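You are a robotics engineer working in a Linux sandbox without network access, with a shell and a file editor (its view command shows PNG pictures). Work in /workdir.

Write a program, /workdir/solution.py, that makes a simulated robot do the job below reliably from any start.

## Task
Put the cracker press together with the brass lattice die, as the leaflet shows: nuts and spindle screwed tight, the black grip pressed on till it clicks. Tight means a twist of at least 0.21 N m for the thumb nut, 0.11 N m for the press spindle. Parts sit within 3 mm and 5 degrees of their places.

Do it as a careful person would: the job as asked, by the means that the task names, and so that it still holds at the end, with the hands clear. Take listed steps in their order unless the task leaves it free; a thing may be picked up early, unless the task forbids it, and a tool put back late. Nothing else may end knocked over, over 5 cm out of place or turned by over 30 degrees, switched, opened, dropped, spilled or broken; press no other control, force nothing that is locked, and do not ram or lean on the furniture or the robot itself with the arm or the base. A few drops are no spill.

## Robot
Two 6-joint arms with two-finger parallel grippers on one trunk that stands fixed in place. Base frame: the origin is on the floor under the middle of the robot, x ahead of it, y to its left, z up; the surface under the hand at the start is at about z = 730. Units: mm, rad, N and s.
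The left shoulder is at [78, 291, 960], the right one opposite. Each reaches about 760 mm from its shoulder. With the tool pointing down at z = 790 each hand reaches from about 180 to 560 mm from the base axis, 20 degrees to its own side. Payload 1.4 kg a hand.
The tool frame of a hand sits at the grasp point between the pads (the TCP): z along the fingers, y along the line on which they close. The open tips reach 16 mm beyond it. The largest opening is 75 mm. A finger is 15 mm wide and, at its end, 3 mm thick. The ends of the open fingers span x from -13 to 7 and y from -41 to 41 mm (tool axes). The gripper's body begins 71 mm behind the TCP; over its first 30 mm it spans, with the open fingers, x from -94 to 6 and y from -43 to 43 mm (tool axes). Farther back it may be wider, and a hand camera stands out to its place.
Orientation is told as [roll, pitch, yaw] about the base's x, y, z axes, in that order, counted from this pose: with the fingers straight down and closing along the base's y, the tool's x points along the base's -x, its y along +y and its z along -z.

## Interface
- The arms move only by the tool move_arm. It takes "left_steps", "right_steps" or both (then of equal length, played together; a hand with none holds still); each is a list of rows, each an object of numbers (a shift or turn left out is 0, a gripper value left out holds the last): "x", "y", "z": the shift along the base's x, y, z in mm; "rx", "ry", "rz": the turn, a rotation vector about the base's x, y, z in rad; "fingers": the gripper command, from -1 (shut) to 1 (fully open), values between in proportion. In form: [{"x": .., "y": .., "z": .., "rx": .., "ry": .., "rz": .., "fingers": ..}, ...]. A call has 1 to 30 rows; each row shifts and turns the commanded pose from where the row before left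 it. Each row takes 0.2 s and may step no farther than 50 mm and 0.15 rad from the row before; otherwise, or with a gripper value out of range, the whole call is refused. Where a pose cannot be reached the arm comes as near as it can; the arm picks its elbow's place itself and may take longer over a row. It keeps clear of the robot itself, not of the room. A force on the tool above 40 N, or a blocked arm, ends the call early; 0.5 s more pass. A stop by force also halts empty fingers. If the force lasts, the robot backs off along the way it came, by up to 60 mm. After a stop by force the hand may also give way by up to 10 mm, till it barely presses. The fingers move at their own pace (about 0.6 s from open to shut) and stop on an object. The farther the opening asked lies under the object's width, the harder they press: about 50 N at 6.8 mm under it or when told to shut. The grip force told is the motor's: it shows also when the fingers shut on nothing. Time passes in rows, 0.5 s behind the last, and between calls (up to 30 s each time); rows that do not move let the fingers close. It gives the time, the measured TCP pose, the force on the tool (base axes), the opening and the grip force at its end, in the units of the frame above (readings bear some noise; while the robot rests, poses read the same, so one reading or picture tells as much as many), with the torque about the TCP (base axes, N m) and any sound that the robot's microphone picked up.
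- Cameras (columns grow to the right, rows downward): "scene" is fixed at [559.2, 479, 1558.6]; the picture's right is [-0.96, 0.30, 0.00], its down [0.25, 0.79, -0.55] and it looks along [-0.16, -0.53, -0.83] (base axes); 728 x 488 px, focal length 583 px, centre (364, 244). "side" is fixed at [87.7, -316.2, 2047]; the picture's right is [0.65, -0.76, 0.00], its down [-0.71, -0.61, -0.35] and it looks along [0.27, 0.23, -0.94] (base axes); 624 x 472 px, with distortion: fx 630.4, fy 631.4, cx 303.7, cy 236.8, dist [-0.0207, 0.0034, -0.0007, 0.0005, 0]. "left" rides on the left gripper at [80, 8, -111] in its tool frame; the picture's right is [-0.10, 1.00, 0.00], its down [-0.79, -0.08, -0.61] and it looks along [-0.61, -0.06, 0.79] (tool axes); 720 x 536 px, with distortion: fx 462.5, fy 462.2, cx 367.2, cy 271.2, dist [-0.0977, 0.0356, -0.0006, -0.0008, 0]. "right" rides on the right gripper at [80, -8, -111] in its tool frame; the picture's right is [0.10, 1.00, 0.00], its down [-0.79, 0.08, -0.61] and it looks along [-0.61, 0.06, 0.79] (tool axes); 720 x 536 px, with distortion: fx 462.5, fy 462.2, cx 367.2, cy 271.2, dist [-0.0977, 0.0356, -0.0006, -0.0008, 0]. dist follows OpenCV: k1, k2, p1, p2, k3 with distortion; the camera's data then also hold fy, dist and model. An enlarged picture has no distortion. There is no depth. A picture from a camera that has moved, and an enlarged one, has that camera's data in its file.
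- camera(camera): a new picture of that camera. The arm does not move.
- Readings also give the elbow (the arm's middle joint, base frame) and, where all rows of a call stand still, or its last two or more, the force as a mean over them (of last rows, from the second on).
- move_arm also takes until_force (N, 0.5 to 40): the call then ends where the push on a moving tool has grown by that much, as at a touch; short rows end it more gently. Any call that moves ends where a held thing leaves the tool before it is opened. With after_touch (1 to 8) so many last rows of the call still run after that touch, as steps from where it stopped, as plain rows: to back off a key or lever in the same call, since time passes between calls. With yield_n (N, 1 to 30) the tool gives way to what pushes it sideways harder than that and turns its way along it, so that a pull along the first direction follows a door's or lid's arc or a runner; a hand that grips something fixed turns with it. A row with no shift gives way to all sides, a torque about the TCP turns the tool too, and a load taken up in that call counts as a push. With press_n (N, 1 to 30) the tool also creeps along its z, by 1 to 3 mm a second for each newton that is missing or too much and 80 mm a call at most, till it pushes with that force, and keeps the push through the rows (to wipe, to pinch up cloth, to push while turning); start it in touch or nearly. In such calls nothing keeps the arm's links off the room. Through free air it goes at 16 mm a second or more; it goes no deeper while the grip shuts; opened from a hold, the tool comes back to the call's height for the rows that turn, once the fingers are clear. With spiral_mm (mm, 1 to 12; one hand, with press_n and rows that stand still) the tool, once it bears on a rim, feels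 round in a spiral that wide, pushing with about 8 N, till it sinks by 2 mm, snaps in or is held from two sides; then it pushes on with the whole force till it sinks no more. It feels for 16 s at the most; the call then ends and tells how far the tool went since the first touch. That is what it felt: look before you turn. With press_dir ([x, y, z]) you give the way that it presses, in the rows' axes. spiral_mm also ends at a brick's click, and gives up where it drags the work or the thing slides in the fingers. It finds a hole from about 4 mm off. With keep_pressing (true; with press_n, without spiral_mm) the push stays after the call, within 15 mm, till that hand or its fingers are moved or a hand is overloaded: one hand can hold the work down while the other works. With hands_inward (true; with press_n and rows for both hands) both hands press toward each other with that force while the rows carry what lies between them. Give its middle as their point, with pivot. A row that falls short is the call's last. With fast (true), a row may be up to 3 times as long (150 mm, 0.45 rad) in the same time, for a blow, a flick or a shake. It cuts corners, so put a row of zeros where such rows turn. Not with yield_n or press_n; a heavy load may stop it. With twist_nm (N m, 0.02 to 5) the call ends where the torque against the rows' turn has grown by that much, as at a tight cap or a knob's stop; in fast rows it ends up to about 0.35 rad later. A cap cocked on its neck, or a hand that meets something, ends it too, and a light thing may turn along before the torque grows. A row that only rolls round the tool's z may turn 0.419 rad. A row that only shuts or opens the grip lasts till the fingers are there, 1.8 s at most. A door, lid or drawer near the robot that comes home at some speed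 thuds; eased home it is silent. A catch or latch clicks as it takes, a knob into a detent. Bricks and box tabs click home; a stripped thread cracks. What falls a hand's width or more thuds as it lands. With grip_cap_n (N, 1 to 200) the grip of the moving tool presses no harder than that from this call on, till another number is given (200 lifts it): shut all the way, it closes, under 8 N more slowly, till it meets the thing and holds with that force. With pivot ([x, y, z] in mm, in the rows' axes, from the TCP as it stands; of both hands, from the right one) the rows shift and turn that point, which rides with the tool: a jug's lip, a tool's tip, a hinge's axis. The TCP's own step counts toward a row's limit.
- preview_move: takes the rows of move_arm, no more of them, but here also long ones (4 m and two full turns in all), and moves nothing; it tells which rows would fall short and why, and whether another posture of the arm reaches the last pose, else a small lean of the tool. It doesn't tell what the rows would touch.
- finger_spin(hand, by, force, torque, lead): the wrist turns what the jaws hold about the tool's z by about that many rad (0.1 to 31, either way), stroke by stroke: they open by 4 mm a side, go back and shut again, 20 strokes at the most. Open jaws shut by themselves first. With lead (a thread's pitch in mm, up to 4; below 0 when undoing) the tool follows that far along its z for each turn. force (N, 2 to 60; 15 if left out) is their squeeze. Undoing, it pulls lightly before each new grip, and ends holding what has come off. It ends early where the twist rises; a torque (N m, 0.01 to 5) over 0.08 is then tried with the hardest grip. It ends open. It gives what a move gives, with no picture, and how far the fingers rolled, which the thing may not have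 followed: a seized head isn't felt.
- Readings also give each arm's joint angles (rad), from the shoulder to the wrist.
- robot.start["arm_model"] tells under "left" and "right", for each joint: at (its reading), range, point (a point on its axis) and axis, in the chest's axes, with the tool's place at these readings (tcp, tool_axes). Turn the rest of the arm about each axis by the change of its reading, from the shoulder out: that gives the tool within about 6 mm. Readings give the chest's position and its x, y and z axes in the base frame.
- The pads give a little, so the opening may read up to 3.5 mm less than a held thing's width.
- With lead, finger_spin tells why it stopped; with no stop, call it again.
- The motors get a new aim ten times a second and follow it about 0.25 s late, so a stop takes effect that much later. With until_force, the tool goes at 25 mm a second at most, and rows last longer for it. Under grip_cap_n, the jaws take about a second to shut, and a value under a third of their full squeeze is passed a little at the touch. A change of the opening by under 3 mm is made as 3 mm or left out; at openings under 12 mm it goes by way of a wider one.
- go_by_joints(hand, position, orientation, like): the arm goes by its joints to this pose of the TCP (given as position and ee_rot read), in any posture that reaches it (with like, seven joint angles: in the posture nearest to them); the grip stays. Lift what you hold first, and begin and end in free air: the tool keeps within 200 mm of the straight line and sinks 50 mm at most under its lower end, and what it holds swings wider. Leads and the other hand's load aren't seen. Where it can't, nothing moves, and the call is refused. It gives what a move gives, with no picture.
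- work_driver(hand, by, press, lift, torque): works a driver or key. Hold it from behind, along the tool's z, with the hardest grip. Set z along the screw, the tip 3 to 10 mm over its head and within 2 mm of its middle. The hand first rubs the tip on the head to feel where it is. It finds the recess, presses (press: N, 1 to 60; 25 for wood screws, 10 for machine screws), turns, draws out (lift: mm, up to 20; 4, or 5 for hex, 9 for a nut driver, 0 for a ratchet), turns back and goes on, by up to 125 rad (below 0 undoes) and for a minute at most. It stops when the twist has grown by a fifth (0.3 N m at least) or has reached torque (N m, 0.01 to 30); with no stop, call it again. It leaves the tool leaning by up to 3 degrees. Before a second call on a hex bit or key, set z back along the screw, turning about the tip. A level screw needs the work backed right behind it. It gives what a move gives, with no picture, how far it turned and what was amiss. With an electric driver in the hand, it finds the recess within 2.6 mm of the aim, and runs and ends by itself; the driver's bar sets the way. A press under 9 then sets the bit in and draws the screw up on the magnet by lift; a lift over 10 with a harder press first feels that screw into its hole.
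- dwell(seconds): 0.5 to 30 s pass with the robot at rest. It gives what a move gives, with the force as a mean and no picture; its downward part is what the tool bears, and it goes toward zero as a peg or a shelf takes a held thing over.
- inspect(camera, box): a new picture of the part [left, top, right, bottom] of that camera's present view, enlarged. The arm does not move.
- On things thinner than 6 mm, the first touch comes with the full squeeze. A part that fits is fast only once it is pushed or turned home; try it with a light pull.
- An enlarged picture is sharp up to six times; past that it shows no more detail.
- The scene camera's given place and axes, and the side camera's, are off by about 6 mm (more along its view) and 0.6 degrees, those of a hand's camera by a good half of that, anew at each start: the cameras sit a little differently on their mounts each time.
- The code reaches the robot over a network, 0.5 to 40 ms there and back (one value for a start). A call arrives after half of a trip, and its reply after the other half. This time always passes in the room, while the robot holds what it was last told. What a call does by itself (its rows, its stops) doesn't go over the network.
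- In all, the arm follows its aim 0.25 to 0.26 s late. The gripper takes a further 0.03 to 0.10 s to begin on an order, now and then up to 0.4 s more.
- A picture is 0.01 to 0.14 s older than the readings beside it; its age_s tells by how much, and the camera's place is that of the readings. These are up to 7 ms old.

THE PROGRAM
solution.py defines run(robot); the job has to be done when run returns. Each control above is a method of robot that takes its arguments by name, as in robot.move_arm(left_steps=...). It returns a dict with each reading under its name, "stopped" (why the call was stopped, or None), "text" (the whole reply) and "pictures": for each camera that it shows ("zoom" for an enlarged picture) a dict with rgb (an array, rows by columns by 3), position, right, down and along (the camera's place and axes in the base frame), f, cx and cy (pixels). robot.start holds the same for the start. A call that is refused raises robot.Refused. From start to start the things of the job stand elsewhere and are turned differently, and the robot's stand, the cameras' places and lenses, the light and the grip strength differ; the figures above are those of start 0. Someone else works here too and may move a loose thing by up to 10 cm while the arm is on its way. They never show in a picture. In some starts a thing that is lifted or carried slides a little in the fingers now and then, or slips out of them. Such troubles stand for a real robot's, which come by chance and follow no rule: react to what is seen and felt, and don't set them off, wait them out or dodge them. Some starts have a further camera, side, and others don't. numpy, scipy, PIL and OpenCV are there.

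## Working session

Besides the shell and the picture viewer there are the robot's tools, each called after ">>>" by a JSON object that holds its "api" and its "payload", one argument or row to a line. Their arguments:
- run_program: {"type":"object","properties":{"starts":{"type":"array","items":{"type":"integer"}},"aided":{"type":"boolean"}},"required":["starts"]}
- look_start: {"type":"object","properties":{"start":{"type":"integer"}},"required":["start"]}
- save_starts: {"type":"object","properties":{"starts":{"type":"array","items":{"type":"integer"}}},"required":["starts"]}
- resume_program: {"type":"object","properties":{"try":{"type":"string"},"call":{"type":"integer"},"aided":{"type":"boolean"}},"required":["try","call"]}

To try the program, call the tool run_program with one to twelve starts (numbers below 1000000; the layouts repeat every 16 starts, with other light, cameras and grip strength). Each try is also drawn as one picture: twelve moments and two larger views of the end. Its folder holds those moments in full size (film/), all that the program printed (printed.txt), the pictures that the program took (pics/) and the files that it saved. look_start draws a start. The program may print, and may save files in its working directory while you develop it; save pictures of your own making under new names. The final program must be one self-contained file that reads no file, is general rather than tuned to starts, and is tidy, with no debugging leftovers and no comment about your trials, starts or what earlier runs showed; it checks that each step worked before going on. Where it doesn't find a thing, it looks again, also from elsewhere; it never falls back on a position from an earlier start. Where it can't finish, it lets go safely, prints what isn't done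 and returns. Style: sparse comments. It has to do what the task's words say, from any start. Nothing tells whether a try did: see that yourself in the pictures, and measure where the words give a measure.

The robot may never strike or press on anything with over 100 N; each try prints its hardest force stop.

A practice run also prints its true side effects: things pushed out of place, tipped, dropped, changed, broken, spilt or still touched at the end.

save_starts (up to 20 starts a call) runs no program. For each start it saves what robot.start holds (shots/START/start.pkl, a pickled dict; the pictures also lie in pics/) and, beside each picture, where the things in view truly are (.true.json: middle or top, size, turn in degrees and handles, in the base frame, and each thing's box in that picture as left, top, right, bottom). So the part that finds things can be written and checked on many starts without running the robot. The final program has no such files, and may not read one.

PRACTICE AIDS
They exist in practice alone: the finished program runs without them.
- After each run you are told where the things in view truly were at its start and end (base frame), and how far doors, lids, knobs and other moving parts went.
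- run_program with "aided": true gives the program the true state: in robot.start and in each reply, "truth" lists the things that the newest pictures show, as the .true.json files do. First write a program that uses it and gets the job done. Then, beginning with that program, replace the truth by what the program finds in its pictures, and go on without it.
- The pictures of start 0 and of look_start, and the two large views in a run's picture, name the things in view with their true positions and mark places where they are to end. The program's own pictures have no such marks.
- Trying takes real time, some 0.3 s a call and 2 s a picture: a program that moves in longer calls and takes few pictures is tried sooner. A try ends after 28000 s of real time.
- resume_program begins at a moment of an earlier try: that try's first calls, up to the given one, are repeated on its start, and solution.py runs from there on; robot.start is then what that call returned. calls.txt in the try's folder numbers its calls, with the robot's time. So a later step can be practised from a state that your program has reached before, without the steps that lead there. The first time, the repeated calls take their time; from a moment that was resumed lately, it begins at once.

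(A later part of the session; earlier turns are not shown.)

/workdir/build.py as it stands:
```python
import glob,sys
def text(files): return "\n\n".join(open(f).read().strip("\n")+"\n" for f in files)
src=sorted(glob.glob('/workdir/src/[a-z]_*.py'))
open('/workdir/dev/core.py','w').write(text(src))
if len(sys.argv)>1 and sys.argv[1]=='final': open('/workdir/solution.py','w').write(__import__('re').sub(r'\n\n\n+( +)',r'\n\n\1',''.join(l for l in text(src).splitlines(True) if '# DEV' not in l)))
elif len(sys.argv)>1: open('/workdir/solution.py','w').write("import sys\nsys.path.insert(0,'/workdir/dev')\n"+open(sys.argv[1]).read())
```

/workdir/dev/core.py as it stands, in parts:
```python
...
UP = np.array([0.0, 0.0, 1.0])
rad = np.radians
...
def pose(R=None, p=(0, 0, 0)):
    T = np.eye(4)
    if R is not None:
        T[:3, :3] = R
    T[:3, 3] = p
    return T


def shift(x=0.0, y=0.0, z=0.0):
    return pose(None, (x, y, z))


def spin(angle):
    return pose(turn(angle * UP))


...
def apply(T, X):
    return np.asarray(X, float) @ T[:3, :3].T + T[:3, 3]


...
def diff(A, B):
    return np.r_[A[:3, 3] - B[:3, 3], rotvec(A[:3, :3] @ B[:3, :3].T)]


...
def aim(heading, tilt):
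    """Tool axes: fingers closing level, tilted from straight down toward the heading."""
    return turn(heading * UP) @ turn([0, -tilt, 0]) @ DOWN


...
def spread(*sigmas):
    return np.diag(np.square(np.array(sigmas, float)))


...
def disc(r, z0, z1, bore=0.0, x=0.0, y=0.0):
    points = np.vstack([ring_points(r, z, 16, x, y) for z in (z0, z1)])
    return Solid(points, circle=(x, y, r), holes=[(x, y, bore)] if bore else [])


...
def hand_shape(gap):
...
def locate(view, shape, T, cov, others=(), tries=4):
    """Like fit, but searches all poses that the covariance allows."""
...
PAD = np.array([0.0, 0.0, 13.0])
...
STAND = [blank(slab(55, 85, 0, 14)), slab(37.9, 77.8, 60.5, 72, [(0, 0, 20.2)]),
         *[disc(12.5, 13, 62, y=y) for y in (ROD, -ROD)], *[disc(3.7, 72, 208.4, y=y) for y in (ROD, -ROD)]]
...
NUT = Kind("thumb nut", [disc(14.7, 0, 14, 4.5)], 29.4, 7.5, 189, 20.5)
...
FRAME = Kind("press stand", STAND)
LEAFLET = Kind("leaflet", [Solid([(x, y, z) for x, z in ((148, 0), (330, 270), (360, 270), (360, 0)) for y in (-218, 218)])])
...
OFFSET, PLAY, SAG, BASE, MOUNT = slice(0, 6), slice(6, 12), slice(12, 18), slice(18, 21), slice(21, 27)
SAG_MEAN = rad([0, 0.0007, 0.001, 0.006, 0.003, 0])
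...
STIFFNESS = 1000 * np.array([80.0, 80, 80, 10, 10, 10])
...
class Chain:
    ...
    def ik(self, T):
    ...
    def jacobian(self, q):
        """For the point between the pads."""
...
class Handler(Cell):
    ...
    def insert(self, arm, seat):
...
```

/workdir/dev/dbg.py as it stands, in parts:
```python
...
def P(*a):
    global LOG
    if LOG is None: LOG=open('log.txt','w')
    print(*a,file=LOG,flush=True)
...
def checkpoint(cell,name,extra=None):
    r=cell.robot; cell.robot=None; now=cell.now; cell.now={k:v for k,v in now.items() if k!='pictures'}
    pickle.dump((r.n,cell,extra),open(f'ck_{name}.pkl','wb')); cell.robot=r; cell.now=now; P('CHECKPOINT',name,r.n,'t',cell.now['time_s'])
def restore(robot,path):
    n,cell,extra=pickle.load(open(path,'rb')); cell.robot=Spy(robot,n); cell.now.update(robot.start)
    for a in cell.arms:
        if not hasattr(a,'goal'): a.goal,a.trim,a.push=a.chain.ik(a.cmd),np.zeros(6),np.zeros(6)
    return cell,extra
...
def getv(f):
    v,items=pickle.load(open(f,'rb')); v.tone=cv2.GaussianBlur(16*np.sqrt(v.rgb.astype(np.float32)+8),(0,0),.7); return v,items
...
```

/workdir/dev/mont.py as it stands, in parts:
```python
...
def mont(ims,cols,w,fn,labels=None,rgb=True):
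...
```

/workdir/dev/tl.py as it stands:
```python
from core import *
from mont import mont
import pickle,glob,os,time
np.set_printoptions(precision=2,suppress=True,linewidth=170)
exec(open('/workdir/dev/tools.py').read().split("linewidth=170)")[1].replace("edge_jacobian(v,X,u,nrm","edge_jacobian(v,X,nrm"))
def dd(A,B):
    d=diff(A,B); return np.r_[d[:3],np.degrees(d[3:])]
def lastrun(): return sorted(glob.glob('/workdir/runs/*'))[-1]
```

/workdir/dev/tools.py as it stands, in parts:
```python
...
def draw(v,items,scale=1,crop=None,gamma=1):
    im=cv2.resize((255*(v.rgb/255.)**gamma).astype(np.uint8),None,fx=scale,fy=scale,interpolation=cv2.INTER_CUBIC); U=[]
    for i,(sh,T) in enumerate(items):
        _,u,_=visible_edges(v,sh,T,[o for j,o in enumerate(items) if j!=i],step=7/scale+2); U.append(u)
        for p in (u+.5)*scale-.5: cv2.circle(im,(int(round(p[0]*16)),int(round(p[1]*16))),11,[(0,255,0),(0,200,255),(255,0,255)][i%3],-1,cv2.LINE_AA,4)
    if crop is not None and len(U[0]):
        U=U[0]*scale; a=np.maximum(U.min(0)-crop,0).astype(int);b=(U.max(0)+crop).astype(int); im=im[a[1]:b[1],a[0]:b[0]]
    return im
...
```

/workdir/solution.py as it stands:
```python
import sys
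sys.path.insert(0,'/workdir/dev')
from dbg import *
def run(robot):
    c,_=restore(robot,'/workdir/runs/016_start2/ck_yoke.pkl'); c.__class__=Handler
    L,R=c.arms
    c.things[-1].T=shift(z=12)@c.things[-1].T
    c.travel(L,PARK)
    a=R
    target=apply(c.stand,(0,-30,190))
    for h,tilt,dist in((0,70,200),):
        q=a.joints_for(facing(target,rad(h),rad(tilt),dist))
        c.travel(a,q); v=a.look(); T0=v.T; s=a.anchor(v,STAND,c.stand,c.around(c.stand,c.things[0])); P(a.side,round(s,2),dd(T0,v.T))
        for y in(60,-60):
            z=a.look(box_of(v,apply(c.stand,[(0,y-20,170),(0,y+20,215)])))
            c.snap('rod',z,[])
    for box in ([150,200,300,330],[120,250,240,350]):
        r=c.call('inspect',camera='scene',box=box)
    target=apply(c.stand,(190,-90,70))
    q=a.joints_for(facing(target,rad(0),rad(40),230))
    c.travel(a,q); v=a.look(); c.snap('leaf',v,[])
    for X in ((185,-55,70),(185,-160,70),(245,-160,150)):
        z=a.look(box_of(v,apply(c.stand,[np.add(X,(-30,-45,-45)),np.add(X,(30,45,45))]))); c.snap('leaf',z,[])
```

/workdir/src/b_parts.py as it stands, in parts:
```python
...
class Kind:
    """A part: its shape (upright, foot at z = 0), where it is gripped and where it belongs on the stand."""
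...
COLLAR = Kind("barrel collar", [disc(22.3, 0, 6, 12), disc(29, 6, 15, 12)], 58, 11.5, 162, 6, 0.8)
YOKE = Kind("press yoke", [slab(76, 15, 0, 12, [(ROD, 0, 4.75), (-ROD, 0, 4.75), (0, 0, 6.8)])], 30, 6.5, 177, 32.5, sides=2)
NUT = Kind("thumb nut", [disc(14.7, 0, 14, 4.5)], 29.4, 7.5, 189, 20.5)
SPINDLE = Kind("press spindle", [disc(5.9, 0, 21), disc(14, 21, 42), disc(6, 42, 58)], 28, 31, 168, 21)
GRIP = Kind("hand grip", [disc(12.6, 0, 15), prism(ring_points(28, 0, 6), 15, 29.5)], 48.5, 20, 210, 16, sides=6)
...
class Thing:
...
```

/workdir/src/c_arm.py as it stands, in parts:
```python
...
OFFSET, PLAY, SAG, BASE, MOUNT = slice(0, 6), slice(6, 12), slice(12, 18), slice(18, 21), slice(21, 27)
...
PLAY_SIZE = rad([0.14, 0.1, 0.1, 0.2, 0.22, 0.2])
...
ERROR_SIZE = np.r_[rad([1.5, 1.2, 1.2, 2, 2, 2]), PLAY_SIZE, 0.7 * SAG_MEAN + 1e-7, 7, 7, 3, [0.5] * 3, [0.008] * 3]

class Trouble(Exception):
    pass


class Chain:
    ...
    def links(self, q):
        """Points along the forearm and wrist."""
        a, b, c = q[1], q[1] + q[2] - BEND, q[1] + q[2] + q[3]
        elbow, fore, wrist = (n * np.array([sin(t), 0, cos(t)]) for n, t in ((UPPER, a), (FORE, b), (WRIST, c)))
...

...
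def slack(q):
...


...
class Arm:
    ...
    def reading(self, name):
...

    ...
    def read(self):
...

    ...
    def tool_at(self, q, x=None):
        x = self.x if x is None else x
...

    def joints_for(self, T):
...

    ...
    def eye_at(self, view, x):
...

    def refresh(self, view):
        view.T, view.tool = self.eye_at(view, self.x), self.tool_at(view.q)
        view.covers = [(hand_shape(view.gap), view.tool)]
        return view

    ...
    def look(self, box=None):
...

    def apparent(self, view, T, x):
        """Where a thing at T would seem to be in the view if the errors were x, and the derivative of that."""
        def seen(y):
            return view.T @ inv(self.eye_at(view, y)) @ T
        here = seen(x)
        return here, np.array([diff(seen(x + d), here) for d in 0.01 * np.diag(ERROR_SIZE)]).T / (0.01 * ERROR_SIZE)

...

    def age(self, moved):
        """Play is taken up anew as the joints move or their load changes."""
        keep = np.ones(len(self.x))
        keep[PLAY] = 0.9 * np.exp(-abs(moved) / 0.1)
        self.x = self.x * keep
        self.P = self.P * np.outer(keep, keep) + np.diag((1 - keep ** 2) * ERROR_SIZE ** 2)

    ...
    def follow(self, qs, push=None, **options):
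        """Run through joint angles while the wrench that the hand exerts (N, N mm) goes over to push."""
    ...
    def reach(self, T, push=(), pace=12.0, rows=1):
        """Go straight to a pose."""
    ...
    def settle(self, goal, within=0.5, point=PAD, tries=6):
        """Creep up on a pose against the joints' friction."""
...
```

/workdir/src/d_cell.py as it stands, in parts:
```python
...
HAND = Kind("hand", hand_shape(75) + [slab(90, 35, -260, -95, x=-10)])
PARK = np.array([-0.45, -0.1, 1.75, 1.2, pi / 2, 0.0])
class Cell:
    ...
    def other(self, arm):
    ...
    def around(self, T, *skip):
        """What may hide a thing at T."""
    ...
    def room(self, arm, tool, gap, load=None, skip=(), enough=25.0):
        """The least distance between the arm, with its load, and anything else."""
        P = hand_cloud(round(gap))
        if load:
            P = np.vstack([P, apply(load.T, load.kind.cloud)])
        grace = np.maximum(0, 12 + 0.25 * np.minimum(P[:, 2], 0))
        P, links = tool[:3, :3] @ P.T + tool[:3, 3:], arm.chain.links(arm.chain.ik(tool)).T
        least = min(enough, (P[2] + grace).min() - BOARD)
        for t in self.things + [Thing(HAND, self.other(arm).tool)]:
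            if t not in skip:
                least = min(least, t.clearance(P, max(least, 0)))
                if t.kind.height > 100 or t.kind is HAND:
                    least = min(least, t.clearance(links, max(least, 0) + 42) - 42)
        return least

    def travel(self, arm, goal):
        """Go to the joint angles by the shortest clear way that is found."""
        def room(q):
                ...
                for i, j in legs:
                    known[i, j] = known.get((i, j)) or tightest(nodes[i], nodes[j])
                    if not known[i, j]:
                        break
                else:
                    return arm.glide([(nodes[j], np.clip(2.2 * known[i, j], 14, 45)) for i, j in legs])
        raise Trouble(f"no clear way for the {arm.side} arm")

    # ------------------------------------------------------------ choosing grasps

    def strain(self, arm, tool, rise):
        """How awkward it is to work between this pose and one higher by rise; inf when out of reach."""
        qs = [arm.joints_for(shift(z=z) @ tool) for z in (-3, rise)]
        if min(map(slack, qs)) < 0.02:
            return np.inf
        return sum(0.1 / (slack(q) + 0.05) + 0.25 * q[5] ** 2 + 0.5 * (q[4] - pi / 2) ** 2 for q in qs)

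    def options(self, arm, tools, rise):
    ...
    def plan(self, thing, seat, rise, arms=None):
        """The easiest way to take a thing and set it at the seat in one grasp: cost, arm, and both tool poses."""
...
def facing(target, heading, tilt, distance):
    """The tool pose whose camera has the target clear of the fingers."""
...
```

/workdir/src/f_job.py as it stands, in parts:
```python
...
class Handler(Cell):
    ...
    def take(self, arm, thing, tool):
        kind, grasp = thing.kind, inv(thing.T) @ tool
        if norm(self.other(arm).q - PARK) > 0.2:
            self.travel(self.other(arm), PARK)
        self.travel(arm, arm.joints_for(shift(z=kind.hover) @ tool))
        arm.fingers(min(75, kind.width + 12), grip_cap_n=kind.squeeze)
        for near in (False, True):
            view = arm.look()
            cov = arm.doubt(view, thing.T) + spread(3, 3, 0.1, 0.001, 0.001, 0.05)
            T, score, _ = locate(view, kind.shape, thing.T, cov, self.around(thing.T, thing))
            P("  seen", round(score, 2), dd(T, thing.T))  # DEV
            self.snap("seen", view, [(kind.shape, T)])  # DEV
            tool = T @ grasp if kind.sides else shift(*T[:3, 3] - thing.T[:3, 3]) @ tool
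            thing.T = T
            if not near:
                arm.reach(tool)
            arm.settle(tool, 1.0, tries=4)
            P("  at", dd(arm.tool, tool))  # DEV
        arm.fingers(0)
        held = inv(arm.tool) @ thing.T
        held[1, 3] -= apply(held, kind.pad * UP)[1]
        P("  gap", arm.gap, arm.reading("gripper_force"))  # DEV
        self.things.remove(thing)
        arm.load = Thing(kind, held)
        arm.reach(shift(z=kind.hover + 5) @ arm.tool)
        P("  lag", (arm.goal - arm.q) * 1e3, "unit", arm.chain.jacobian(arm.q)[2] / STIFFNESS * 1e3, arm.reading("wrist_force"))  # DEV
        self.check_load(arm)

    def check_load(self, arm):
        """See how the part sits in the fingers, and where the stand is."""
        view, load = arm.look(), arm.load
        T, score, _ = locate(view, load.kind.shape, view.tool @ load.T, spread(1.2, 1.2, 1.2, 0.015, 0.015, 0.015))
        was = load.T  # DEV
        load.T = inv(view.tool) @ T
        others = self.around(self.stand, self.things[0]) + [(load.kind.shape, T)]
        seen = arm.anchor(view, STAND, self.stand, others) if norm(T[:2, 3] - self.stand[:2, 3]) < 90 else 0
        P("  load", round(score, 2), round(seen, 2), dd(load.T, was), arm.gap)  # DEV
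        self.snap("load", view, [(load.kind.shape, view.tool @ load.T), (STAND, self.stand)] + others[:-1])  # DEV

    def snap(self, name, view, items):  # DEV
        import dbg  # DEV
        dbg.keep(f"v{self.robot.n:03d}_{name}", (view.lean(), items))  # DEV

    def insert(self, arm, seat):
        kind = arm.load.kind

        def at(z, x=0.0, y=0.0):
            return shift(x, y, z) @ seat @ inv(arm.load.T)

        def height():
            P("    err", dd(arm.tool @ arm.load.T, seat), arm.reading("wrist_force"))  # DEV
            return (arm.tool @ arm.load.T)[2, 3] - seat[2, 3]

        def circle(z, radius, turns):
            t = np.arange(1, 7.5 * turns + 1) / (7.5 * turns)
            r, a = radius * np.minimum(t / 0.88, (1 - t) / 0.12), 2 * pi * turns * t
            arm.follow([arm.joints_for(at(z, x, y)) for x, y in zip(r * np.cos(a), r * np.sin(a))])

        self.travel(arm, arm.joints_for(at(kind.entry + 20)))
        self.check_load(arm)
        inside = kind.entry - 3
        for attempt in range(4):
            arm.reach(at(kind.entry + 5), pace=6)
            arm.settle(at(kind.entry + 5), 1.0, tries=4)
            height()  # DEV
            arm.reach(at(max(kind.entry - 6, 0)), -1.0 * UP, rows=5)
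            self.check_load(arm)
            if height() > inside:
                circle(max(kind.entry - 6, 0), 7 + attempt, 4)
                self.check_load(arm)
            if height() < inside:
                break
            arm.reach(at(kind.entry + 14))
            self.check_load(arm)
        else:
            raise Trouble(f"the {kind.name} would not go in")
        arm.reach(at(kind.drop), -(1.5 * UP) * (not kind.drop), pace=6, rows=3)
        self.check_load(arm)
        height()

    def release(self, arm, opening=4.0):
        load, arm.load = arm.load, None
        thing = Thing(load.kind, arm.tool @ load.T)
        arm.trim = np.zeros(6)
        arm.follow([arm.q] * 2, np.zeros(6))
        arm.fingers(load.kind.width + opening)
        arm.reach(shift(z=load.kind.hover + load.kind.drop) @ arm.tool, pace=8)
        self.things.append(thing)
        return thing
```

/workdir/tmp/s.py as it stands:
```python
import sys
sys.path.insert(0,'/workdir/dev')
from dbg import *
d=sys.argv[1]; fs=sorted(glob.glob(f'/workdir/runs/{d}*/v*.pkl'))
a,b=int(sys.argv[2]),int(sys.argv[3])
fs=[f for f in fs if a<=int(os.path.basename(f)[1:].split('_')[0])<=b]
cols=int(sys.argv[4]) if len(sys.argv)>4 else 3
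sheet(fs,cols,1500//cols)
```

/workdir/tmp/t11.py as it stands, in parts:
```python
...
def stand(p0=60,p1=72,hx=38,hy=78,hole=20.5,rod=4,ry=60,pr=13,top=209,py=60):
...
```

View /workdir/tmp/a.png

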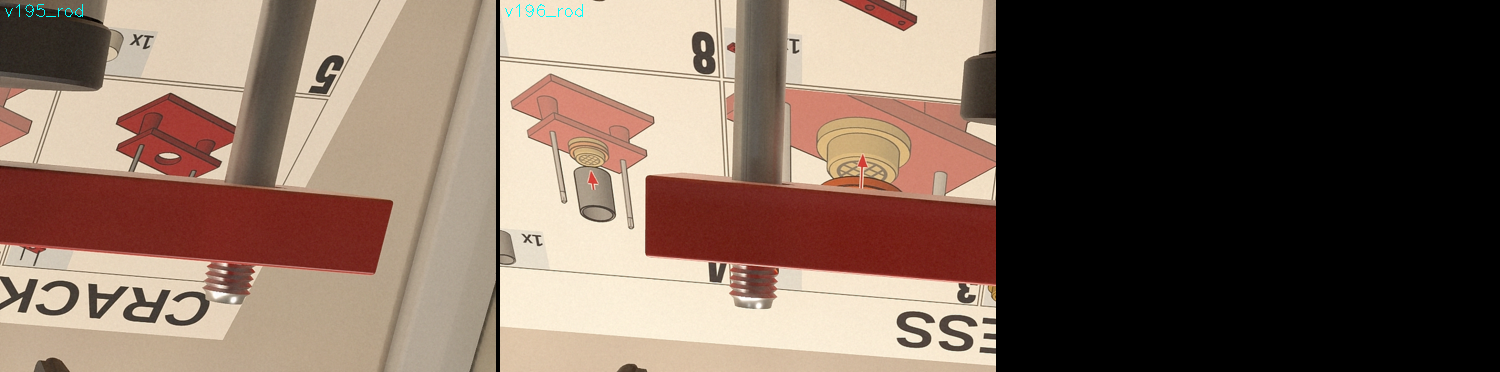

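```bash
cd /workdir && python3 - <<'E'
import sys
sys.path.insert(0,'dev')
from dbg import *
a=cv2.imread('runs/002_start13/pics/006_zoom.png')[...,::-1]
print(a.shape)
ims=[cv2.resize(a[200:470,60:330],None,fx=3,fy=3,interpolation=cv2.INTER_CUBIC),cv2.resize(a[190:460,380:650],None,fx=3,fy=3,interpolation=cv2.INTER_CUBIC)]
v,it=getv('runs/016_start2/v143_load.pkl')
ims.append(draw(v,[(STAND,it[1][1])],2,None,.8))
v,it=getv('runs/016_start2/v114_load.pkl')
ims.append(draw(v,[],2,None,.8))
mont(ims,2,750,'tmp/a.png',['a','b','c','d'])
E
```

```text
(488, 728, 3)
```

View /workdir/tmp/a.png

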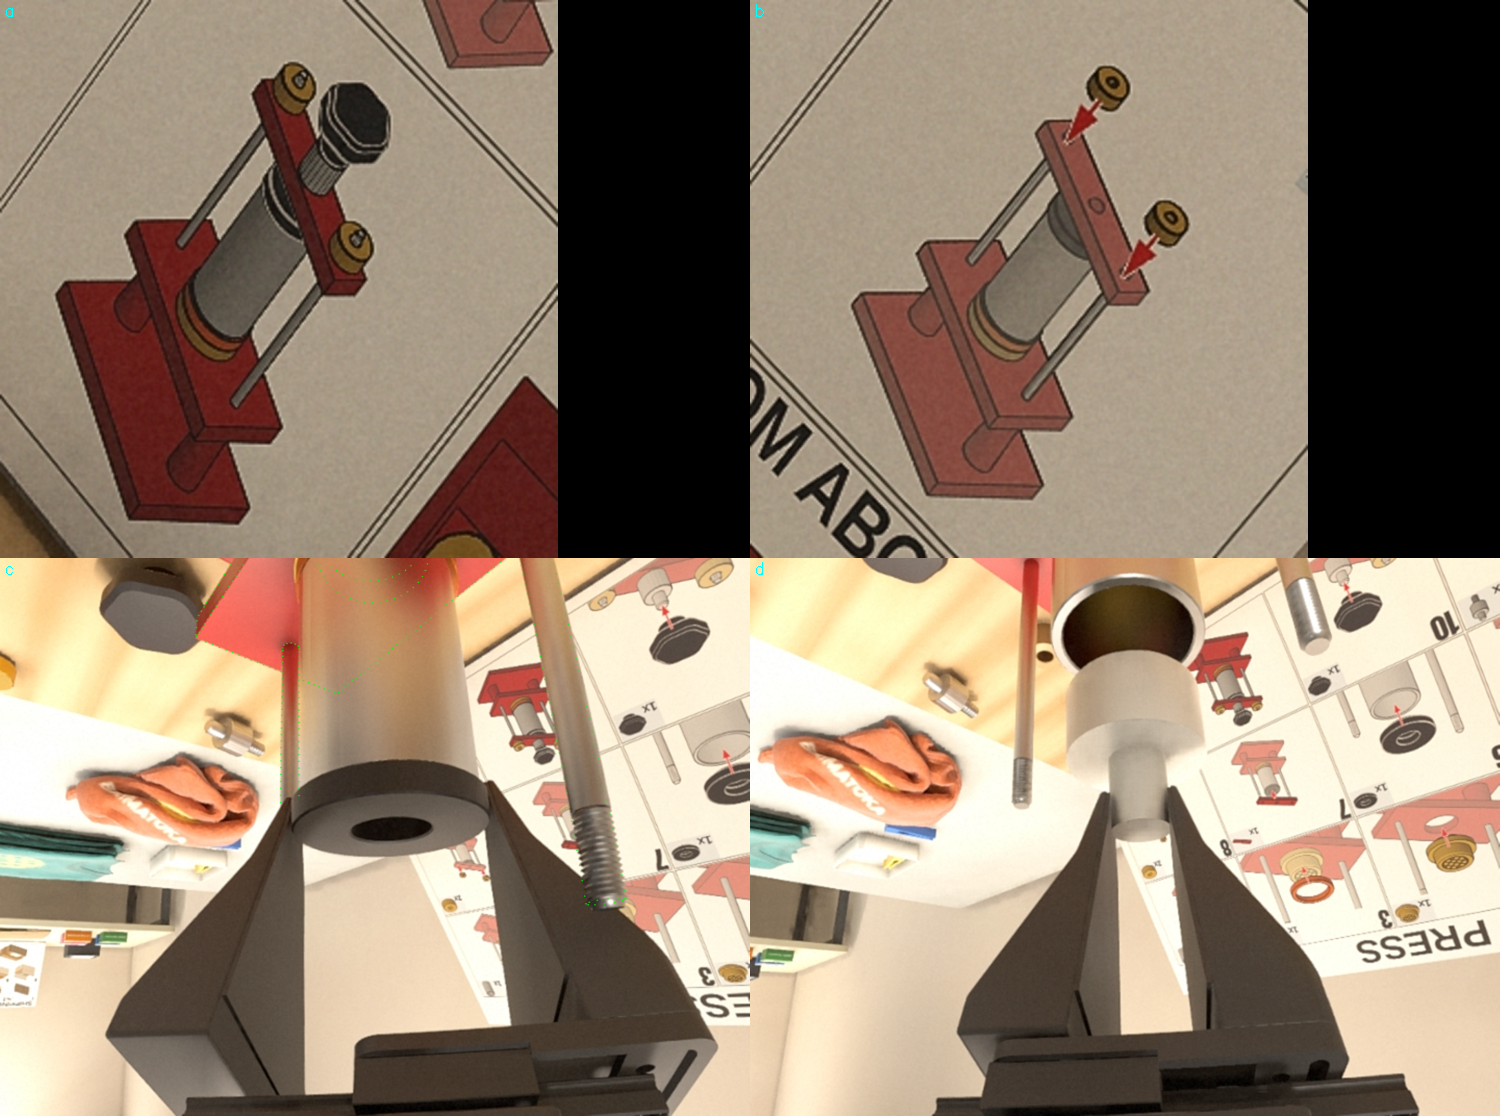

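```bash
cd /workdir && python3 - <<'E'
import re
p='src/c_arm.py'; s=open(p).read()
old=s[s.index("    def apparent(self"):s.index("    def age(self")]
new='''    def slope(self, model, x):
        """A pose that depends on the errors x, and its derivative."""
        here = model(x)
        return here, np.array([diff(model(x + d), here) for d in 0.01 * np.diag(ERROR_SIZE)]).T / (0.01 * ERROR_SIZE)

    def doubt(self, model, P=None):
        J = self.slope(model, self.x)[1]
        return J @ (self.P if P is None else P) @ J.T + FLOOR

    def seeming(self, view, T):
        return lambda x: view.T @ inv(self.eye_at(view, x)) @ T

    def carrying(self, x):
        return self.tool_at(self.q, x) @ self.load.T

    def learn(self, model, view, shape, others=(), least=0.5):
        """Correct the errors by where the view shows a shape whose pose there is model(errors)."""
        T = model(self.x)
        seen, score, left = locate(view, shape, T, self.doubt(model), others)
        if 0 < score < 0.65:
            loose = self.P.copy()
            loose[PLAY, PLAY] += spread(*3 * PLAY_SIZE)
            again = locate(view, shape, T, self.doubt(model, loose), others)
            if again[1] > max(least, score + 0.08):
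                (seen, score, left), self.P = again, loose
        if score > least:
            x = self.x
            for _ in range(2):
                expected, J = self.slope(model, x)
                gain = self.P @ J.T @ inv(J @ self.P @ J.T + FLOOR)
                x = self.x + gain @ (diff(seen, expected) + J @ (x - self.x))
            self.x, self.P = x, self.P - gain @ J @ self.P + gain @ left @ gain.T
        return score

    def anchor(self, view, shape, T, others=(), least=0.5):
        score = self.learn(self.seeming(view, T), view, shape, others, least)
        self.refresh(view)
        return score

'''
s=s.replace(old,new)
s=s.replace("\n\n\nclass Trouble","\nFLOOR = spread(0.1, 0.1, 0.1, 0.001, 0.001, 0.001)\n\n\nclass Trouble")
s=s.replace('''        view.covers = [(hand_shape(view.gap), view.tool)]
''','''        other = self.cell.other(self)
        view.covers = [(hand_shape(view.gap), view.tool), (hand_shape(round(other.gap)), other.tool)]
''')
open(p,'w').write(s)

p='src/d_cell.py'; s=open(p).read()
s=s.replace('''        for t in self.things + [Thing(HAND, self.other(arm).tool)]:
''','''        other = self.other(arm)
        limbs = [Thing(LIMB, shift(*p)) for p in other.chain.links(other.q)[::2]]
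        for t in [*self.things, Thing(HAND, other.tool), *limbs, *([Thing(other.load.kind, other.carrying(other.x))] if other.load else [])]:
''').replace("if t.kind.height > 100 or t.kind is HAND:","if t.kind.height > 100 or t.kind in (HAND, LIMB):")
s=s.replace("PARK = ",'LIMB = Kind("limb", [disc(40, -40, 40)])\nPARK = ')
s=s.replace('''    # ------------------------------------------------------------ choosing grasps
''','''    def face(self, arm, target, heading, tilt, distance):
        """Turn the hand's camera on the target, from as near the wanted side as there is room for."""
        ways = itertools.product(rad([0, 15, -15, 30, -30, 50, -50]), rad([0, 10, -10, 20, -20, 35]), (0, 30, -30, 70))
        for dh, dt, dd in sorted(ways, key=lambda w: w[0] ** 2 + w[1] ** 2 + (w[2] / 150) ** 2):
            tool = facing(target, heading + dh, tilt + dt, distance + dd)
            q = arm.joints_for(tool)
            if slack(q) > 0.02 and self.room(arm, tool, arm.gap, arm.load) > 20:
                return self.travel(arm, q)
        raise Trouble(f"the {arm.side} hand finds no place to look from")

    def park(self, arm):
        if norm(arm.q - PARK) > 0.2:
            self.travel(arm, PARK)

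    # ------------------------------------------------------------ choosing grasps
''')
open(p,'w').write(s)

p='src/f_job.py'; s=open(p).read()
s=s.replace("arm.doubt(view, thing.T)","arm.doubt(arm.seeming(view, thing.T))")
s=s.replace('''        if norm(self.other(arm).q - PARK) > 0.2:
            self.travel(self.other(arm), PARK)
''','''        self.park(self.other(arm))
''')
old=s[s.index("    def check_load"):s.index("    def snap")]
new='''    def check_load(self, arm):
        """See how the part sits in the fingers, and where the stand is."""
        view, load = arm.look(), arm.load
        T, score, _ = locate(view, load.kind.shape, view.tool @ load.T, spread(1.2, 1.2, 1.2, 0.015, 0.015, 0.015))
        was = load.T  # DEV
        if score > 0.35:
            load.T = inv(view.tool) @ T
        seen = 0  # DEV
        if norm(T[:2, 3] - self.stand[:2, 3]) < 90:
            others = self.around(self.stand, self.things[0]) + [(load.kind.shape, T)]
            if load.kind is YOKE:
                view = self.other(arm).look()
                P("  watch",  # DEV
                self.other(arm).anchor(view, STAND, self.stand, others)
                )  # DEV
                seen = \\
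                arm.learn(arm.carrying, view, YOKE.shape, self.around(self.stand))
            else:
                seen = \\
                arm.anchor(view, STAND, self.stand, others)
        P("  load", round(score, 2), round(seen, 2), dd(load.T, was), arm.gap)  # DEV
        self.snap("load", view, [(load.kind.shape, arm.tool @ load.T)] + self.around(self.stand))  # DEV

'''
s=s.replace(old,new)
old=s[s.index("    def insert"):s.index("    def release")]
new='''    def insert(self, arm, seat):
        kind = arm.load.kind

        def at(z, x=0.0, y=0.0, yaw=0.0):
            return shift(x, y, z) @ seat @ spin(yaw) @ inv(arm.load.T)

        def height():
            self.check_load(arm)
            P("    err", dd(arm.tool @ arm.load.T, seat), arm.reading("wrist_force"))  # DEV
            return (arm.tool @ arm.load.T)[2, 3] - seat[2, 3]

        def circle(z, radius, turns=4):
            t = np.arange(1, 7.5 * turns + 1) / (7.5 * turns)
            r, a = radius * np.minimum(t / 0.88, (1 - t) / 0.12), 2 * pi * turns * t
            yaw = 0.003 * r * np.sin(1.6 * a) * (kind is YOKE)
            arm.follow([arm.joints_for(at(z, *p)) for p in zip(r * np.cos(a), r * np.sin(a), yaw)])

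        self.travel(arm, arm.joints_for(at(kind.entry + 20)))
        if kind is YOKE:
            self.face(self.other(arm), apply(self.stand, 175 * UP), 0, rad(70), 240)
        self.check_load(arm)
        inside = kind.entry - 3
        for attempt in range(4):
            arm.reach(at(kind.entry + 5), pace=6)
            arm.settle(at(kind.entry + 5), 1.0, tries=4)
            arm.reach(at(max(kind.entry - 6, 0)), -1.0 * UP, rows=5)
            if height() < inside:
                break
            circle(max(kind.entry - 6, 0), 7 + attempt)
            if height() < inside:
                break
            arm.reach(at(kind.entry + 14))
            self.check_load(arm)
        else:
            raise Trouble(f"the {kind.name} would not go in")
        arm.reach(at(kind.drop), -(1.5 * UP) * (not kind.drop), pace=6, rows=3)
        for attempt in range(4):
            if height() < kind.drop + 3:
                return
            circle(kind.drop, 7 + attempt)
        raise Trouble(f"the {kind.name} would not go home")

'''
s=s.replace(old,new)
open(p,'w').write(s)
p='src/b_parts.py'; s=open(p).read()
s=s.replace("30, 6.5, 177, 32.5, sides=2)","30, 6.5, 177, 32.5, 4.0, sides=2)").replace("29.4, 7.5, 189, 20.5)","29.4, 7.5, 189, 20.5, 0.7)").replace("28, 31, 168, 21)","28, 31, 168, 21, 1.2)")
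open(p,'w').write(s)
E
cat > tmp/e1.py <<'E'
from dbg import *
def run(robot):
    c,_=restore(robot,'/workdir/runs/016_start2/ck_collar.pkl'); c.__class__=Handler
    for k in(YOKE,):
        t=next(t for t in c.things if t.kind is k); seat=c.stand@shift(z=k.seat)@spin(pi/2)
        cost,a,A,B=c.plan(t,seat,k.entry-k.drop+15); P('plan',k.name,a.side,round(cost,1),np.degrees(atan2(-A[2,0],-A[2,2])))
        seat=shift(z=-k.drop)@B@inv(A)@t.T
        c.take(a,t,A); c.insert(a,seat); t=c.release(a); P('  left at',dd(t.T,seat)); t.T=seat
        for a in c.arms[::-1]: c.park(a)
        checkpoint(c,k.name.split()[-1])
E
python3 build.py tmp/e1.py && python3 -c "
import sys; sys.path.insert(0,'dev'); import core"
```

```text
(no output)
```

>>> {"api": "resume_program", "payload": {
  "try": "016_start2",
  "call": 148
}}

```text
start 2: the program ran to its end; ended at 252 s after 39 calls; force stops 0; side effects: none; picture: runs/019_start2/film.png
truly, at the start (base frame, mm): lattice die middle [465.0, 222.0, 759.0], turned 168.0 degrees; sealing ring middle [384.0, 89.0, 746.0], turned 100.0 degrees; press barrel middle [579.0, 178.0, 782.0], turned 55.0 degrees; piston middle [485.0, 111.0, 767.0], turned -19.0 degrees; barrel collar middle [582.0, 267.0, 749.0], turned 6.0 degrees; press yoke middle [355.0, -35.0, 748.0], turned -90.0 degrees; thumb nut middle [367.0, -286.0, 749.0], turned 60.0 degrees; thumb nut middle [605.0, -114.0, 749.0], turned -8.0 degrees; press spindle middle [540.0, -278.0, 756.0], turned -15.0 degrees; hand grip middle [441.0, -156.0, 757.0], turned -12.0 degrees; star die middle [350.0, 215.0, 759.0], turned -90.0 degrees; press stand middle [485.0, -25.0, 847.0], turned -90.0 degrees; orange t-shirt middle [560.0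, -478.0, 752.0], its own corners (two of the hem, then the upper outer ends) [[583.0, -529.0, 733.0], [554.0, -474.0, 732.0], [622.0, -446.0, 731.0], [445.0, -522.0, 731.0]], the middle of its top edge [525.0, -433.0, 732.0], 22% lying open; plywood work board middle [570.0, -25.0, 747.0], turned -90.0 degrees; folded teal t-shirt middle [443.0, -777.0, 761.0], turned -89.0 degrees; folded teal t-shirt middle [454.0, -784.0, 740.0], turned -91.0 degrees
truly, at the end (base frame, mm): lattice die middle [484.0, -24.0, 823.0], turned 172.0 degrees; sealing ring middle [485.0, -24.0, 826.0], turned 134.0 degrees; press barrel middle [484.0, -24.0, 870.0], turned 7.0 degrees; barrel collar middle [485.0, -24.0, 911.0], turned -38.0 degrees; press yoke middle [486.0, -24.0, 925.0], turned -90.0 degrees; thumb nut middle [367.0, -286.0, 749.0], turned 60.0 degrees; thumb nut middle [605.0, -114.0, 749.0], turned -8.0 degrees; press spindle middle [541.0, -275.0, 756.0], turned 74.0 degrees; hand grip middle [441.0, -156.0, 757.0], turned -12.0 degrees; star die middle [350.0, 215.0, 759.0], turned -90.0 degrees; orange t-shirt middle [560.0, -478.0, 752.0], its own corners (two of the hem, then the upper outer ends) [[583.0, -529.0, 733.0], [554.0, -474.0, 732.0], [622.0, -446.0, 731.0], [445.0, -522.0, 731.0]], the middle of its top edge [525.0, -433.0, 732.0], 22% lying open
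```

```bash
cd /workdir && cat $(ls -d runs/* | tail -1)/log.txt
```

```text
plan press yoke left 7.8 40.0
  seen 0.92 [-2.05 -3.17  0.96 -0.53 -0.04  0.06]
  at [ 0.85 -1.09  1.15 -0.32 -0.04 -0.11]
  seen 0.86 [-1.45 -1.61  0.02  0.04  0.02 -0.28]
  at [ 1.94 -0.35  1.57 -0.43 -0.44  0.4 ]
  gap 29.9 50.9
  lag [-8.7  -2.65 -4.23 15.21 10.03 -5.2 ] unit [ 0.   -5.3  -3.47 -8.86 -5.98  0.12] [-0.4  0.7 -5.2]
  load 0.84 0 [-0.34 -1.39  0.57  0.14 -0.04  0.21] 29.9
  watch 0.8476667404174805
  load 0.82 0.95 [ 0.13  0.19 -0.58 -0.08 -0.19  0.16] 29.9
  watch 0.8815858364105225
  load 0.86 0.88 [-0.04 -0.4   0.3   0.16 -0.18 -0.04] 29.9
    err [ 1.95  0.93 24.25 -0.18 -0.11 -0.02] [-11.8   5.   -8.1]
  watch 0.841002881526947
  load 0.81 0.68 [ 0.04  0.4   0.41  0.07 -0.12  0.01] 29.9
    err [ 0.66 -1.22 13.72 -0.99 -1.19 -0.29] [ 7.2 -1.7  4.3]
  watch 0.8032522201538086
  load 0.77 0.67 [ 0.18 -0.24 -0.02 -0.1  -0.26  0.01] 29.9
    err [ 1.74  0.67  0.6  -0.37 -0.03 -0.02] [-8.8  3.4 -4.3]
  left at [ 1.74  0.67  0.6  -0.37 -0.03 -0.02]
CHECKPOINT yoke 187 t 252.2
```

```bash
cd /workdir && cat > tmp/t18.py <<'E'
import sys
sys.path.insert(0,'dev')
from dbg import *
n,c,_=pickle.load(open('runs/019_start2/ck_yoke.pkl','rb'))
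for a in c.arms: a.x[:]=0; a.x[SAG]=SAG_MEAN
for x0 in(485,535):
  for y0 in(25,-25,-75,-125):
    S=shift(x0,y0,742); c.things=[Thing(FRAME,S),Thing(LEAFLET,S),Thing(YOKE,S@shift(z=177)@spin(pi/2))]
    for y,z in((60,197),(-60,197),(0,200)):
        out=[]
        for a in c.arms:
            res=[]
            for tilt in range(0,91,10):
                hs=[]
                for h in range(-180,180,5):
                    ok=True
                    for dz in(0,22):
                        T=S@shift(0,y,z+dz)@pose(aim(rad(h),rad(tilt)))@shift(*-PAD); q=a.joints_for(T)
                        if slack(q)<0.03: ok=False;break
                    if ok and c.room(a,S@shift(0,y,z+2)@pose(aim(rad(h),rad(tilt)))@shift(*-PAD),38,skip=[c.things[2],c.things[0]],enough=10)>=10: hs.append(h)
                res.append(f"{min(hs):4d}:{max(hs):<4d}" if hs else "    -    ")
            print(x0,y0,y,a.side[0],'|'.join(res))
E
python3 tmp/t18.py
```

```text
485 25 60 l     -    |    -    | -80:30  | -95:40  |-100:45  |-100:45  |-100:45  |-100:45  | -85:30  | -80:25  
485 25 60 r     -    |    -    |    -    |    -    |   5:80  | -10:95  | -15:100 | -20:105 | -20:105 | -15:100 
485 25 -60 l     -    |    -    |    -    | -70:-5  | -90:15  |-100:25  |-105:25  |-105:30  |-100:20  | -95:15  
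485 25 -60 r     -    |    -    |   0:60  | -25:90  | -35:100 | -40:100 | -40:105 | -40:105 | -25:90  | -20:85  
485 25 0 l     -    |    -    | -40:-25 | -90:25  |-100:30  |-100:35  |-105:35  |-105:35  | -90:25  | -85:20  
485 25 0 r     -    |    -    |    -    |   0:75  | -20:90  | -25:100 | -30:105 | -30:105 | -25:100 | -20:95  
485 -25 60 l     -    |    -    | -60:0   | -90:25  |-100:35  |-100:40  |-105:40  |-105:40  | -90:25  | -85:20  
485 -25 60 r     -    |    -    |    -    |   5:70  | -15:90  | -25:100 | -25:105 | -30:105 | -20:100 | -15:95  
485 -25 -60 l     -    |    -    |    -    |    -    | -80:-5  | -95:10  |-100:15  |-105:20  |-105:20  |-100:15  
485 -25 -60 r     -    |    -    | -30:80  | -40:95  | -45:100 | -45:100 | -45:100 | -45:100 | -30:85  | -25:80  
485 -25 0 l     -    |    -    |    -    | -75:0   | -90:20  |-100:25  |-105:30  |-105:30  |-100:25  | -95:20  
485 -25 0 r     -    |    -    |  25:40  | -25:90  | -30:100 | -35:100 | -35:105 | -35:105 | -25:90  | -20:85  
485 -75 60 l     -    |    -    |    -    | -80:5   | -95:20  |-100:30  |-105:30  |-105:35  | -95:25  | -90:20  
485 -75 60 r     -    |    -    |    -    | -20:90  | -30:100 | -35:100 | -35:105 | -35:105 | -25:95  | -20:90  
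485 -75 -60 l     -    |    -    |    -    |    -    | -50:-40 | -85:-5  | -95:5   |-105:10  |-110:15  |-105:10  
485 -75 -60 r     -    |    -    | -45:85  | -50:95  | -55:95  | -55:95  | -50:95  | -50:95  | -35:80  | -30:75  
485 -75 0 l     -    |    -    |    -    |    -    | -80:0   | -95:10  |-100:20  |-105:25  |-105:20  |-100:15  
485 -75 0 r     -    |    -    | -20:80  | -35:95  | -40:100 | -45:100 | -45:100 | -45:100 | -30:85  | -25:80  
485 -125 60 l     -    |    -    |    -    |    -    | -85:5   | -95:15  |-105:20  |-105:25  |-100:20  | -95:15  
485 -125 60 r     -    |    -    | -20:75  | -35:95  | -40:100 | -45:100 | -45:100 | -40:100 | -30:90  | -25:80  
485 -125 -60 l     -    |    -    |    -    |    -    |    -    | -65:-30 | -90:-10 |-100:0   |-105:10  |-105:10  
485 -125 -60 r     -    | -30:60  | -55:85  | -60:90  | -60:90  | -60:90  | -60:90  | -55:85  | -40:70  | -35:65  
485 -125 0 l     -    |    -    |    -    |    -    | -60:-30 | -85:-5  | -95:5   |-105:15  |-110:15  |-100:10  
485 -125 0 r     -    |    -    | -40:85  | -50:95  | -50:95  | -50:95  | -50:95  | -50:95  | -35:80  | -30:75  
535 25 60 l     -    |    -    |    -    | -70:25  | -85:35  | -90:40  | -95:45  | -95:45  | -85:35  | -80:30  
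535 25 60 r     -    |    -    |    -    |    -    |    -    |   0:75  | -10:90  | -20:95  | -25:100 | -20:95  
535 25 -60 l     -    |    -    |    -    |    -    | -70:0   | -85:15  | -95:20  | -95:25  | -95:25  | -90:20  
535 25 -60 r     -    |    -    |    -    |   0:60  | -25:80  | -30:90  | -35:95  | -40:95  | -30:90  | -25:85  
535 25 0 l     -    |    -    |    -    | -50:-10 | -80:20  | -90:30  | -95:35  | -95:35  | -90:30  | -85:25  
535 25 0 r     -    |    -    |    -    |    -    |   0:70  | -15:85  | -25:95  | -30:95  | -25:95  | -20:90  
535 -25 60 l     -    |    -    |    -    | -60:0   | -80:25  | -90:30  | -95:35  | -95:40  | -90:30  | -85:25  
535 -25 60 r     -    |    -    |    -    |    -    |   0:70  | -15:85  | -20:95  | -25:95  | -25:95  | -20:90  
535 -25 -60 l     -    |    -    |    -    |    -    |    -    | -75:0   | -90:10  | -95:20  |-100:25  | -95:20  
535 -25 -60 r     -    |    -    |    -    | -25:70  | -35:85  | -40:90  | -45:95  | -45:95  | -35:85  | -30:80  
535 -25 0 l     -    |    -    |    -    |    -    | -70:0   | -85:15  | -95:25  | -95:30  | -95:25  | -90:20  
535 -25 0 r     -    |    -    |    -    |  10:50  | -20:80  | -30:90  | -35:95  | -35:95  | -30:90  | -25:85  
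535 -75 60 l     -    |    -    |    -    |    -    | -75:5   | -85:20  | -95:25  |-100:30  | -95:30  | -90:25  
535 -75 60 r     -    |    -    |    -    |  15:45  | -15:80  | -25:90  | -30:95  | -35:95  | -30:90  | -25:85  
535 -75 -60 l     -    |    -    |    -    |    -    |    -    | -60:-25 | -80:-5  | -95:10  |-100:15  |-100:15  
535 -75 -60 r     -    |    -    |  -5:45  | -40:80  | -45:85  | -50:90  | -50:90  | -50:90  | -40:80  | -35:75  
535 -75 0 l     -    |    -    |    -    |    -    | -45:-30 | -80:0   | -90:15  | -95:20  |-100:25  | -95:20  
535 -75 0 r     -    |    -    |    -    | -20:70  | -35:85  | -40:90  | -45:95  | -45:95  | -35:85  | -30:80  
535 -125 60 l     -    |    -    |    -    |    -    | -55:-20 | -80:5   | -90:15  | -95:20  |-100:25  | -95:20  
535 -125 60 r     -    |    -    |    -    | -15:70  | -30:85  | -40:90  | -40:95  | -45:95  | -35:85  | -30:80  
535 -125 -60 l     -    |    -    |    -    |    -    |    -    |    -    | -70:-20 | -85:-5  | -95:5   |-100:10  
535 -125 -60 r     -    |    -    | -30:60  | -50:75  | -55:85  | -60:85  | -60:85  | -55:85  | -45:70  | -40:65  
535 -125 0 l     -    |    -    |    -    |    -    |    -    | -65:-20 | -85:0   | -95:10  |-100:15  |-100:15  
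535 -125 0 r     -    |    -    |  10:30  | -35:75  | -45:85  | -50:90  | -50:90  | -50:90  | -40:80  | -35:75  
```

```bash
cd /workdir && cat >> dev/dbg.py <<'E'
def nut_truth(c,p):
    t=min(c.robot.nuts,key=lambda t:norm(np.array(t['centre'])-p)); return t['centre'],t['yaw'],t['tilt']
def wrench(a):
    q=a.q; tau=STIFFNESS*(a.chain.ik(a.cmd)-q); return np.linalg.solve(a.chain.jacobian(q).T,tau)*(1,1,1,1e-3,1e-3,1e-3)
E
cat > tmp/e1.py <<'E'
from dbg import *
def run(robot):
    c,_=restore(robot,'/workdir/runs/019_start2/ck_yoke.pkl'); c.__class__=Handler
    k=NUT
    t=max((t for t in c.things if t.kind is k),key=lambda t:t.T[0,3]); seat=c.stand@shift(0,-60,k.seat)
    cost,a,A,B=c.plan(t,seat,k.entry+15); tilt=acos(-A[2,2]); P('plan',k.name,a.side,round(cost,1),np.degrees(tilt))
    seat=B@inv(A)@t.T
    c.take(a,t,A)
    def at(z,x=0.,y=0.,yaw=0.): return shift(x,y,z)@seat@spin(yaw)@inv(a.load.T)
    def see(tag):
        c.check_load(a); P(tag,dd(a.tool@a.load.T,seat),nut_truth(c,seat[:3,3]),wrench(a))
    c.travel(a,a.joints_for(at(k.entry+20))); see('hover')
    a.reach(at(k.entry+5),pace=6); a.settle(at(k.entry+5),.6,tries=5); see('near')
    checkpoint(c,'nutnear',(seat,a.side))
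    a.reach(at(k.entry-6),-1.*UP,rows=5); see('on')
    z=k.entry-6
    t=np.arange(1,31)/30; r,an=6*np.minimum(t/.88,(1-t)/.12),8*pi*t
    a.follow([a.joints_for(at(z,x,y)) for x,y in zip(r*np.cos(an),r*np.sin(an))]); see('circled')
    checkpoint(c,'nuton',(seat,a.side))
    for y0,y1 in((0,.5),(.5,0),(0,-.5),(-.5,-.9)):
        a.follow([a.joints_for(at(z,yaw=y)) for y in np.linspace(y0,y1,6)]); see(f'turn {y1}')
    a.reach(at(z+6,yaw=-.9),2*UP); see('pull')
E
python3 build.py tmp/e1.py
```

```text
(no output)
```

>>> {"api": "resume_program", "payload": {
  "try": "019_start2",
  "call": 187,
  "aided": true
}}

```text
start 2: the program ran to its end; ended at 289 s after 32 calls; force stops 0; side effects: press nut1 is still touched; picture: runs/020_start2/film.png
truly, at the start (base frame, mm): lattice die middle [465.0, 222.0, 759.0], turned 168.0 degrees; sealing ring middle [384.0, 89.0, 746.0], turned 100.0 degrees; press barrel middle [579.0, 178.0, 782.0], turned 55.0 degrees; piston middle [485.0, 111.0, 767.0], turned -19.0 degrees; barrel collar middle [582.0, 267.0, 749.0], turned 6.0 degrees; press yoke middle [355.0, -35.0, 748.0], turned -90.0 degrees; thumb nut middle [367.0, -286.0, 749.0], turned 60.0 degrees; thumb nut middle [605.0, -114.0, 749.0], turned -8.0 degrees; press spindle middle [540.0, -278.0, 756.0], turned -15.0 degrees; hand grip middle [441.0, -156.0, 757.0], turned -12.0 degrees; star die middle [350.0, 215.0, 759.0], turned -90.0 degrees; press stand middle [485.0, -25.0, 847.0], turned -90.0 degrees; orange t-shirt middle [560.0, -478.0, 752.0], its own corners (two of the hem, then the upper outer ends) [[583.0, -529.0, 733.0], [554.0, -474.0, 732.0], [622.0, -446.0, 731.0], [445.0, -522.0, 731.0]], the middle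 of its top edge [525.0, -433.0, 732.0], 22% lying open; plywood work board middle [570.0, -25.0, 747.0], turned -90.0 degrees; folded teal t-shirt middle [443.0, -777.0, 761.0], turned -89.0 degrees; folded teal t-shirt middle [454.0, -784.0, 740.0], turned -91.0 degrees
truly, at the end (base frame, mm): lattice die middle [484.0, -24.0, 823.0], turned 172.0 degrees; sealing ring middle [485.0, -24.0, 826.0], turned 134.0 degrees; press barrel middle [484.0, -24.0, 870.0], turned 7.0 degrees; barrel collar middle [485.0, -24.0, 911.0], turned -38.0 degrees; press yoke middle [486.0, -24.0, 925.0], turned -90.0 degrees; thumb nut middle [367.0, -286.0, 749.0], turned 60.0 degrees; thumb nut middle [485.0, -84.0, 961.0], turned -52.0 degrees; press spindle middle [541.0, -275.0, 756.0], turned 74.0 degrees; hand grip middle [441.0, -156.0, 757.0], turned -12.0 degrees; press stand middle [485.0, -25.0, 847.0], turned -90.0 degrees; plywood work board middle [570.0, -25.0, 747.0], turned -90.0 degrees; leaflet middle [734.0, -25.0, 875.0], turned -90.0 degrees; star die middle [350.0, 215.0, 759.0], turned -90.0 degrees
```

```bash
cd /workdir && d=$(ls -d runs/* | tail -1); cat $d/log.txt; python3 tmp/s.py $(basename $d | cut -c1-3) 0 999 4
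```

```text
plan thumb nut right 3.1 25.000000000000004
  seen 0.6 [-2.85 -1.1  -1.58 -0.04  0.15 -0.01]
  at [ 0.01 -0.79  0.19 -0.19  0.2   0.2 ]
  seen 0.6 [ 2.12 -1.59 -1.33 -0.06  0.11 -0.05]
  at [ 0.05 -0.38 -0.87  0.29 -0.05 -0.03]
  gap 28.3 51.6
  lag [ 0.62 -8.18 11.62 -9.31  0.05  0.67] unit [ 0.   -6.98 -4.06 -7.69 -0.17  0.  ] [-2.2 -0.7 -1.2]
  load 0.64 0 [-0.15  0.95  0.46  0.03  0.23 -0.01] 28.3
  load 0.63 0.8 [ 0.01 -0.13  0.48  0.12  0.16 -0.05] 28.3
hover [-0.81  0.72 37.29 -0.15  0.37  0.15] ([483.0, -85.0, 976.0], 0.0, 0) [ 2.64  2.18  4.27 -0.69  1.01 -0.03]
  load 0.65 0.74 [-0.21  0.17  0.14  0.01  0.04 -0.  ] 28.3
near [-0.77  1.45 25.75  0.29 -0.04  0.06] ([483.0, -84.0, 965.0], 0.0, 1) [-1.53 -0.89  0.34  0.25 -0.39  0.01]
CHECKPOINT nutnear 205 t 272.4
  load 0.66 0.79 [-0.12 -0.17  0.24 -0.01 -0.11  0.  ] 28.3
on [-0.89  0.43 18.97  0.53 -0.3  -0.01] ([482.0, -85.0, 958.0], 0.0, 1) [-4.13 -2.71 -4.09  0.82 -1.41 -0.02]
  load 0.66 0.84 [-0.33 -0.09 -0.18 -0.01 -0.26  0.01] 28.3
circled [ 0.74  0.73 15.12  0.13 -0.37 -0.07] ([484.0, -85.0, 954.0], 0.0, 1) [ 0.08 -0.29 -0.51  0.05  0.03  0.02]
CHECKPOINT nuton 209 t 280.7
  load 0.65 0.71 [ 0.04  0.25  0.28  0.03 -0.15 -0.01] 28.3
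turn 0.5 [-0.16  1.02 12.86  0.05 -0.   28.58] ([484.0, -85.0, 952.0], 28.0, 0) [ 2.14 -0.31  0.88 -0.07  0.62  0.21]
  load 0.66 0.84 [-0.    0.03  0.13  0.06 -0.16 -0.03] 28.3
turn 0 [ 0.92  0.94 11.12 -0.1   0.07  0.04] ([484.0, -85.0, 951.0], 0.0, 0) [-8.49 -3.82 -3.35  1.08 -2.32 -0.11]
  load 0.65 0.71 [-0.17 -0.64  0.19 -0.04  0.05  0.02] 28.3
turn -0.5 [  1.85   0.32  14.19   0.34  -0.18 -28.62] ([484.0, -85.0, 954.0], -29.0, 1) [ 3.44  3.12  2.25 -0.79  1.17 -0.27]
  load 0.66 0.81 [ 0.    0.11  0.25  0.02 -0.1  -0.01] 28.3
turn -0.9 [  2.45  -0.94  13.84   0.03  -0.43 -51.58] ([484.0, -85.0, 953.0], -52.0, 1) [ 3.19  4.21  2.58 -0.94  1.17 -0.46]
  load 0.64 0.7 [-0.05 -0.01 -0.22 -0.05 -0.06  0.02] 28.3
pull [  2.64  -0.47  22.21   0.47  -0.82 -52.01] ([485.0, -84.0, 961.0], -52.0, 1) [ 7.09  5.68  6.92 -1.28  2.32 -0.58]
```

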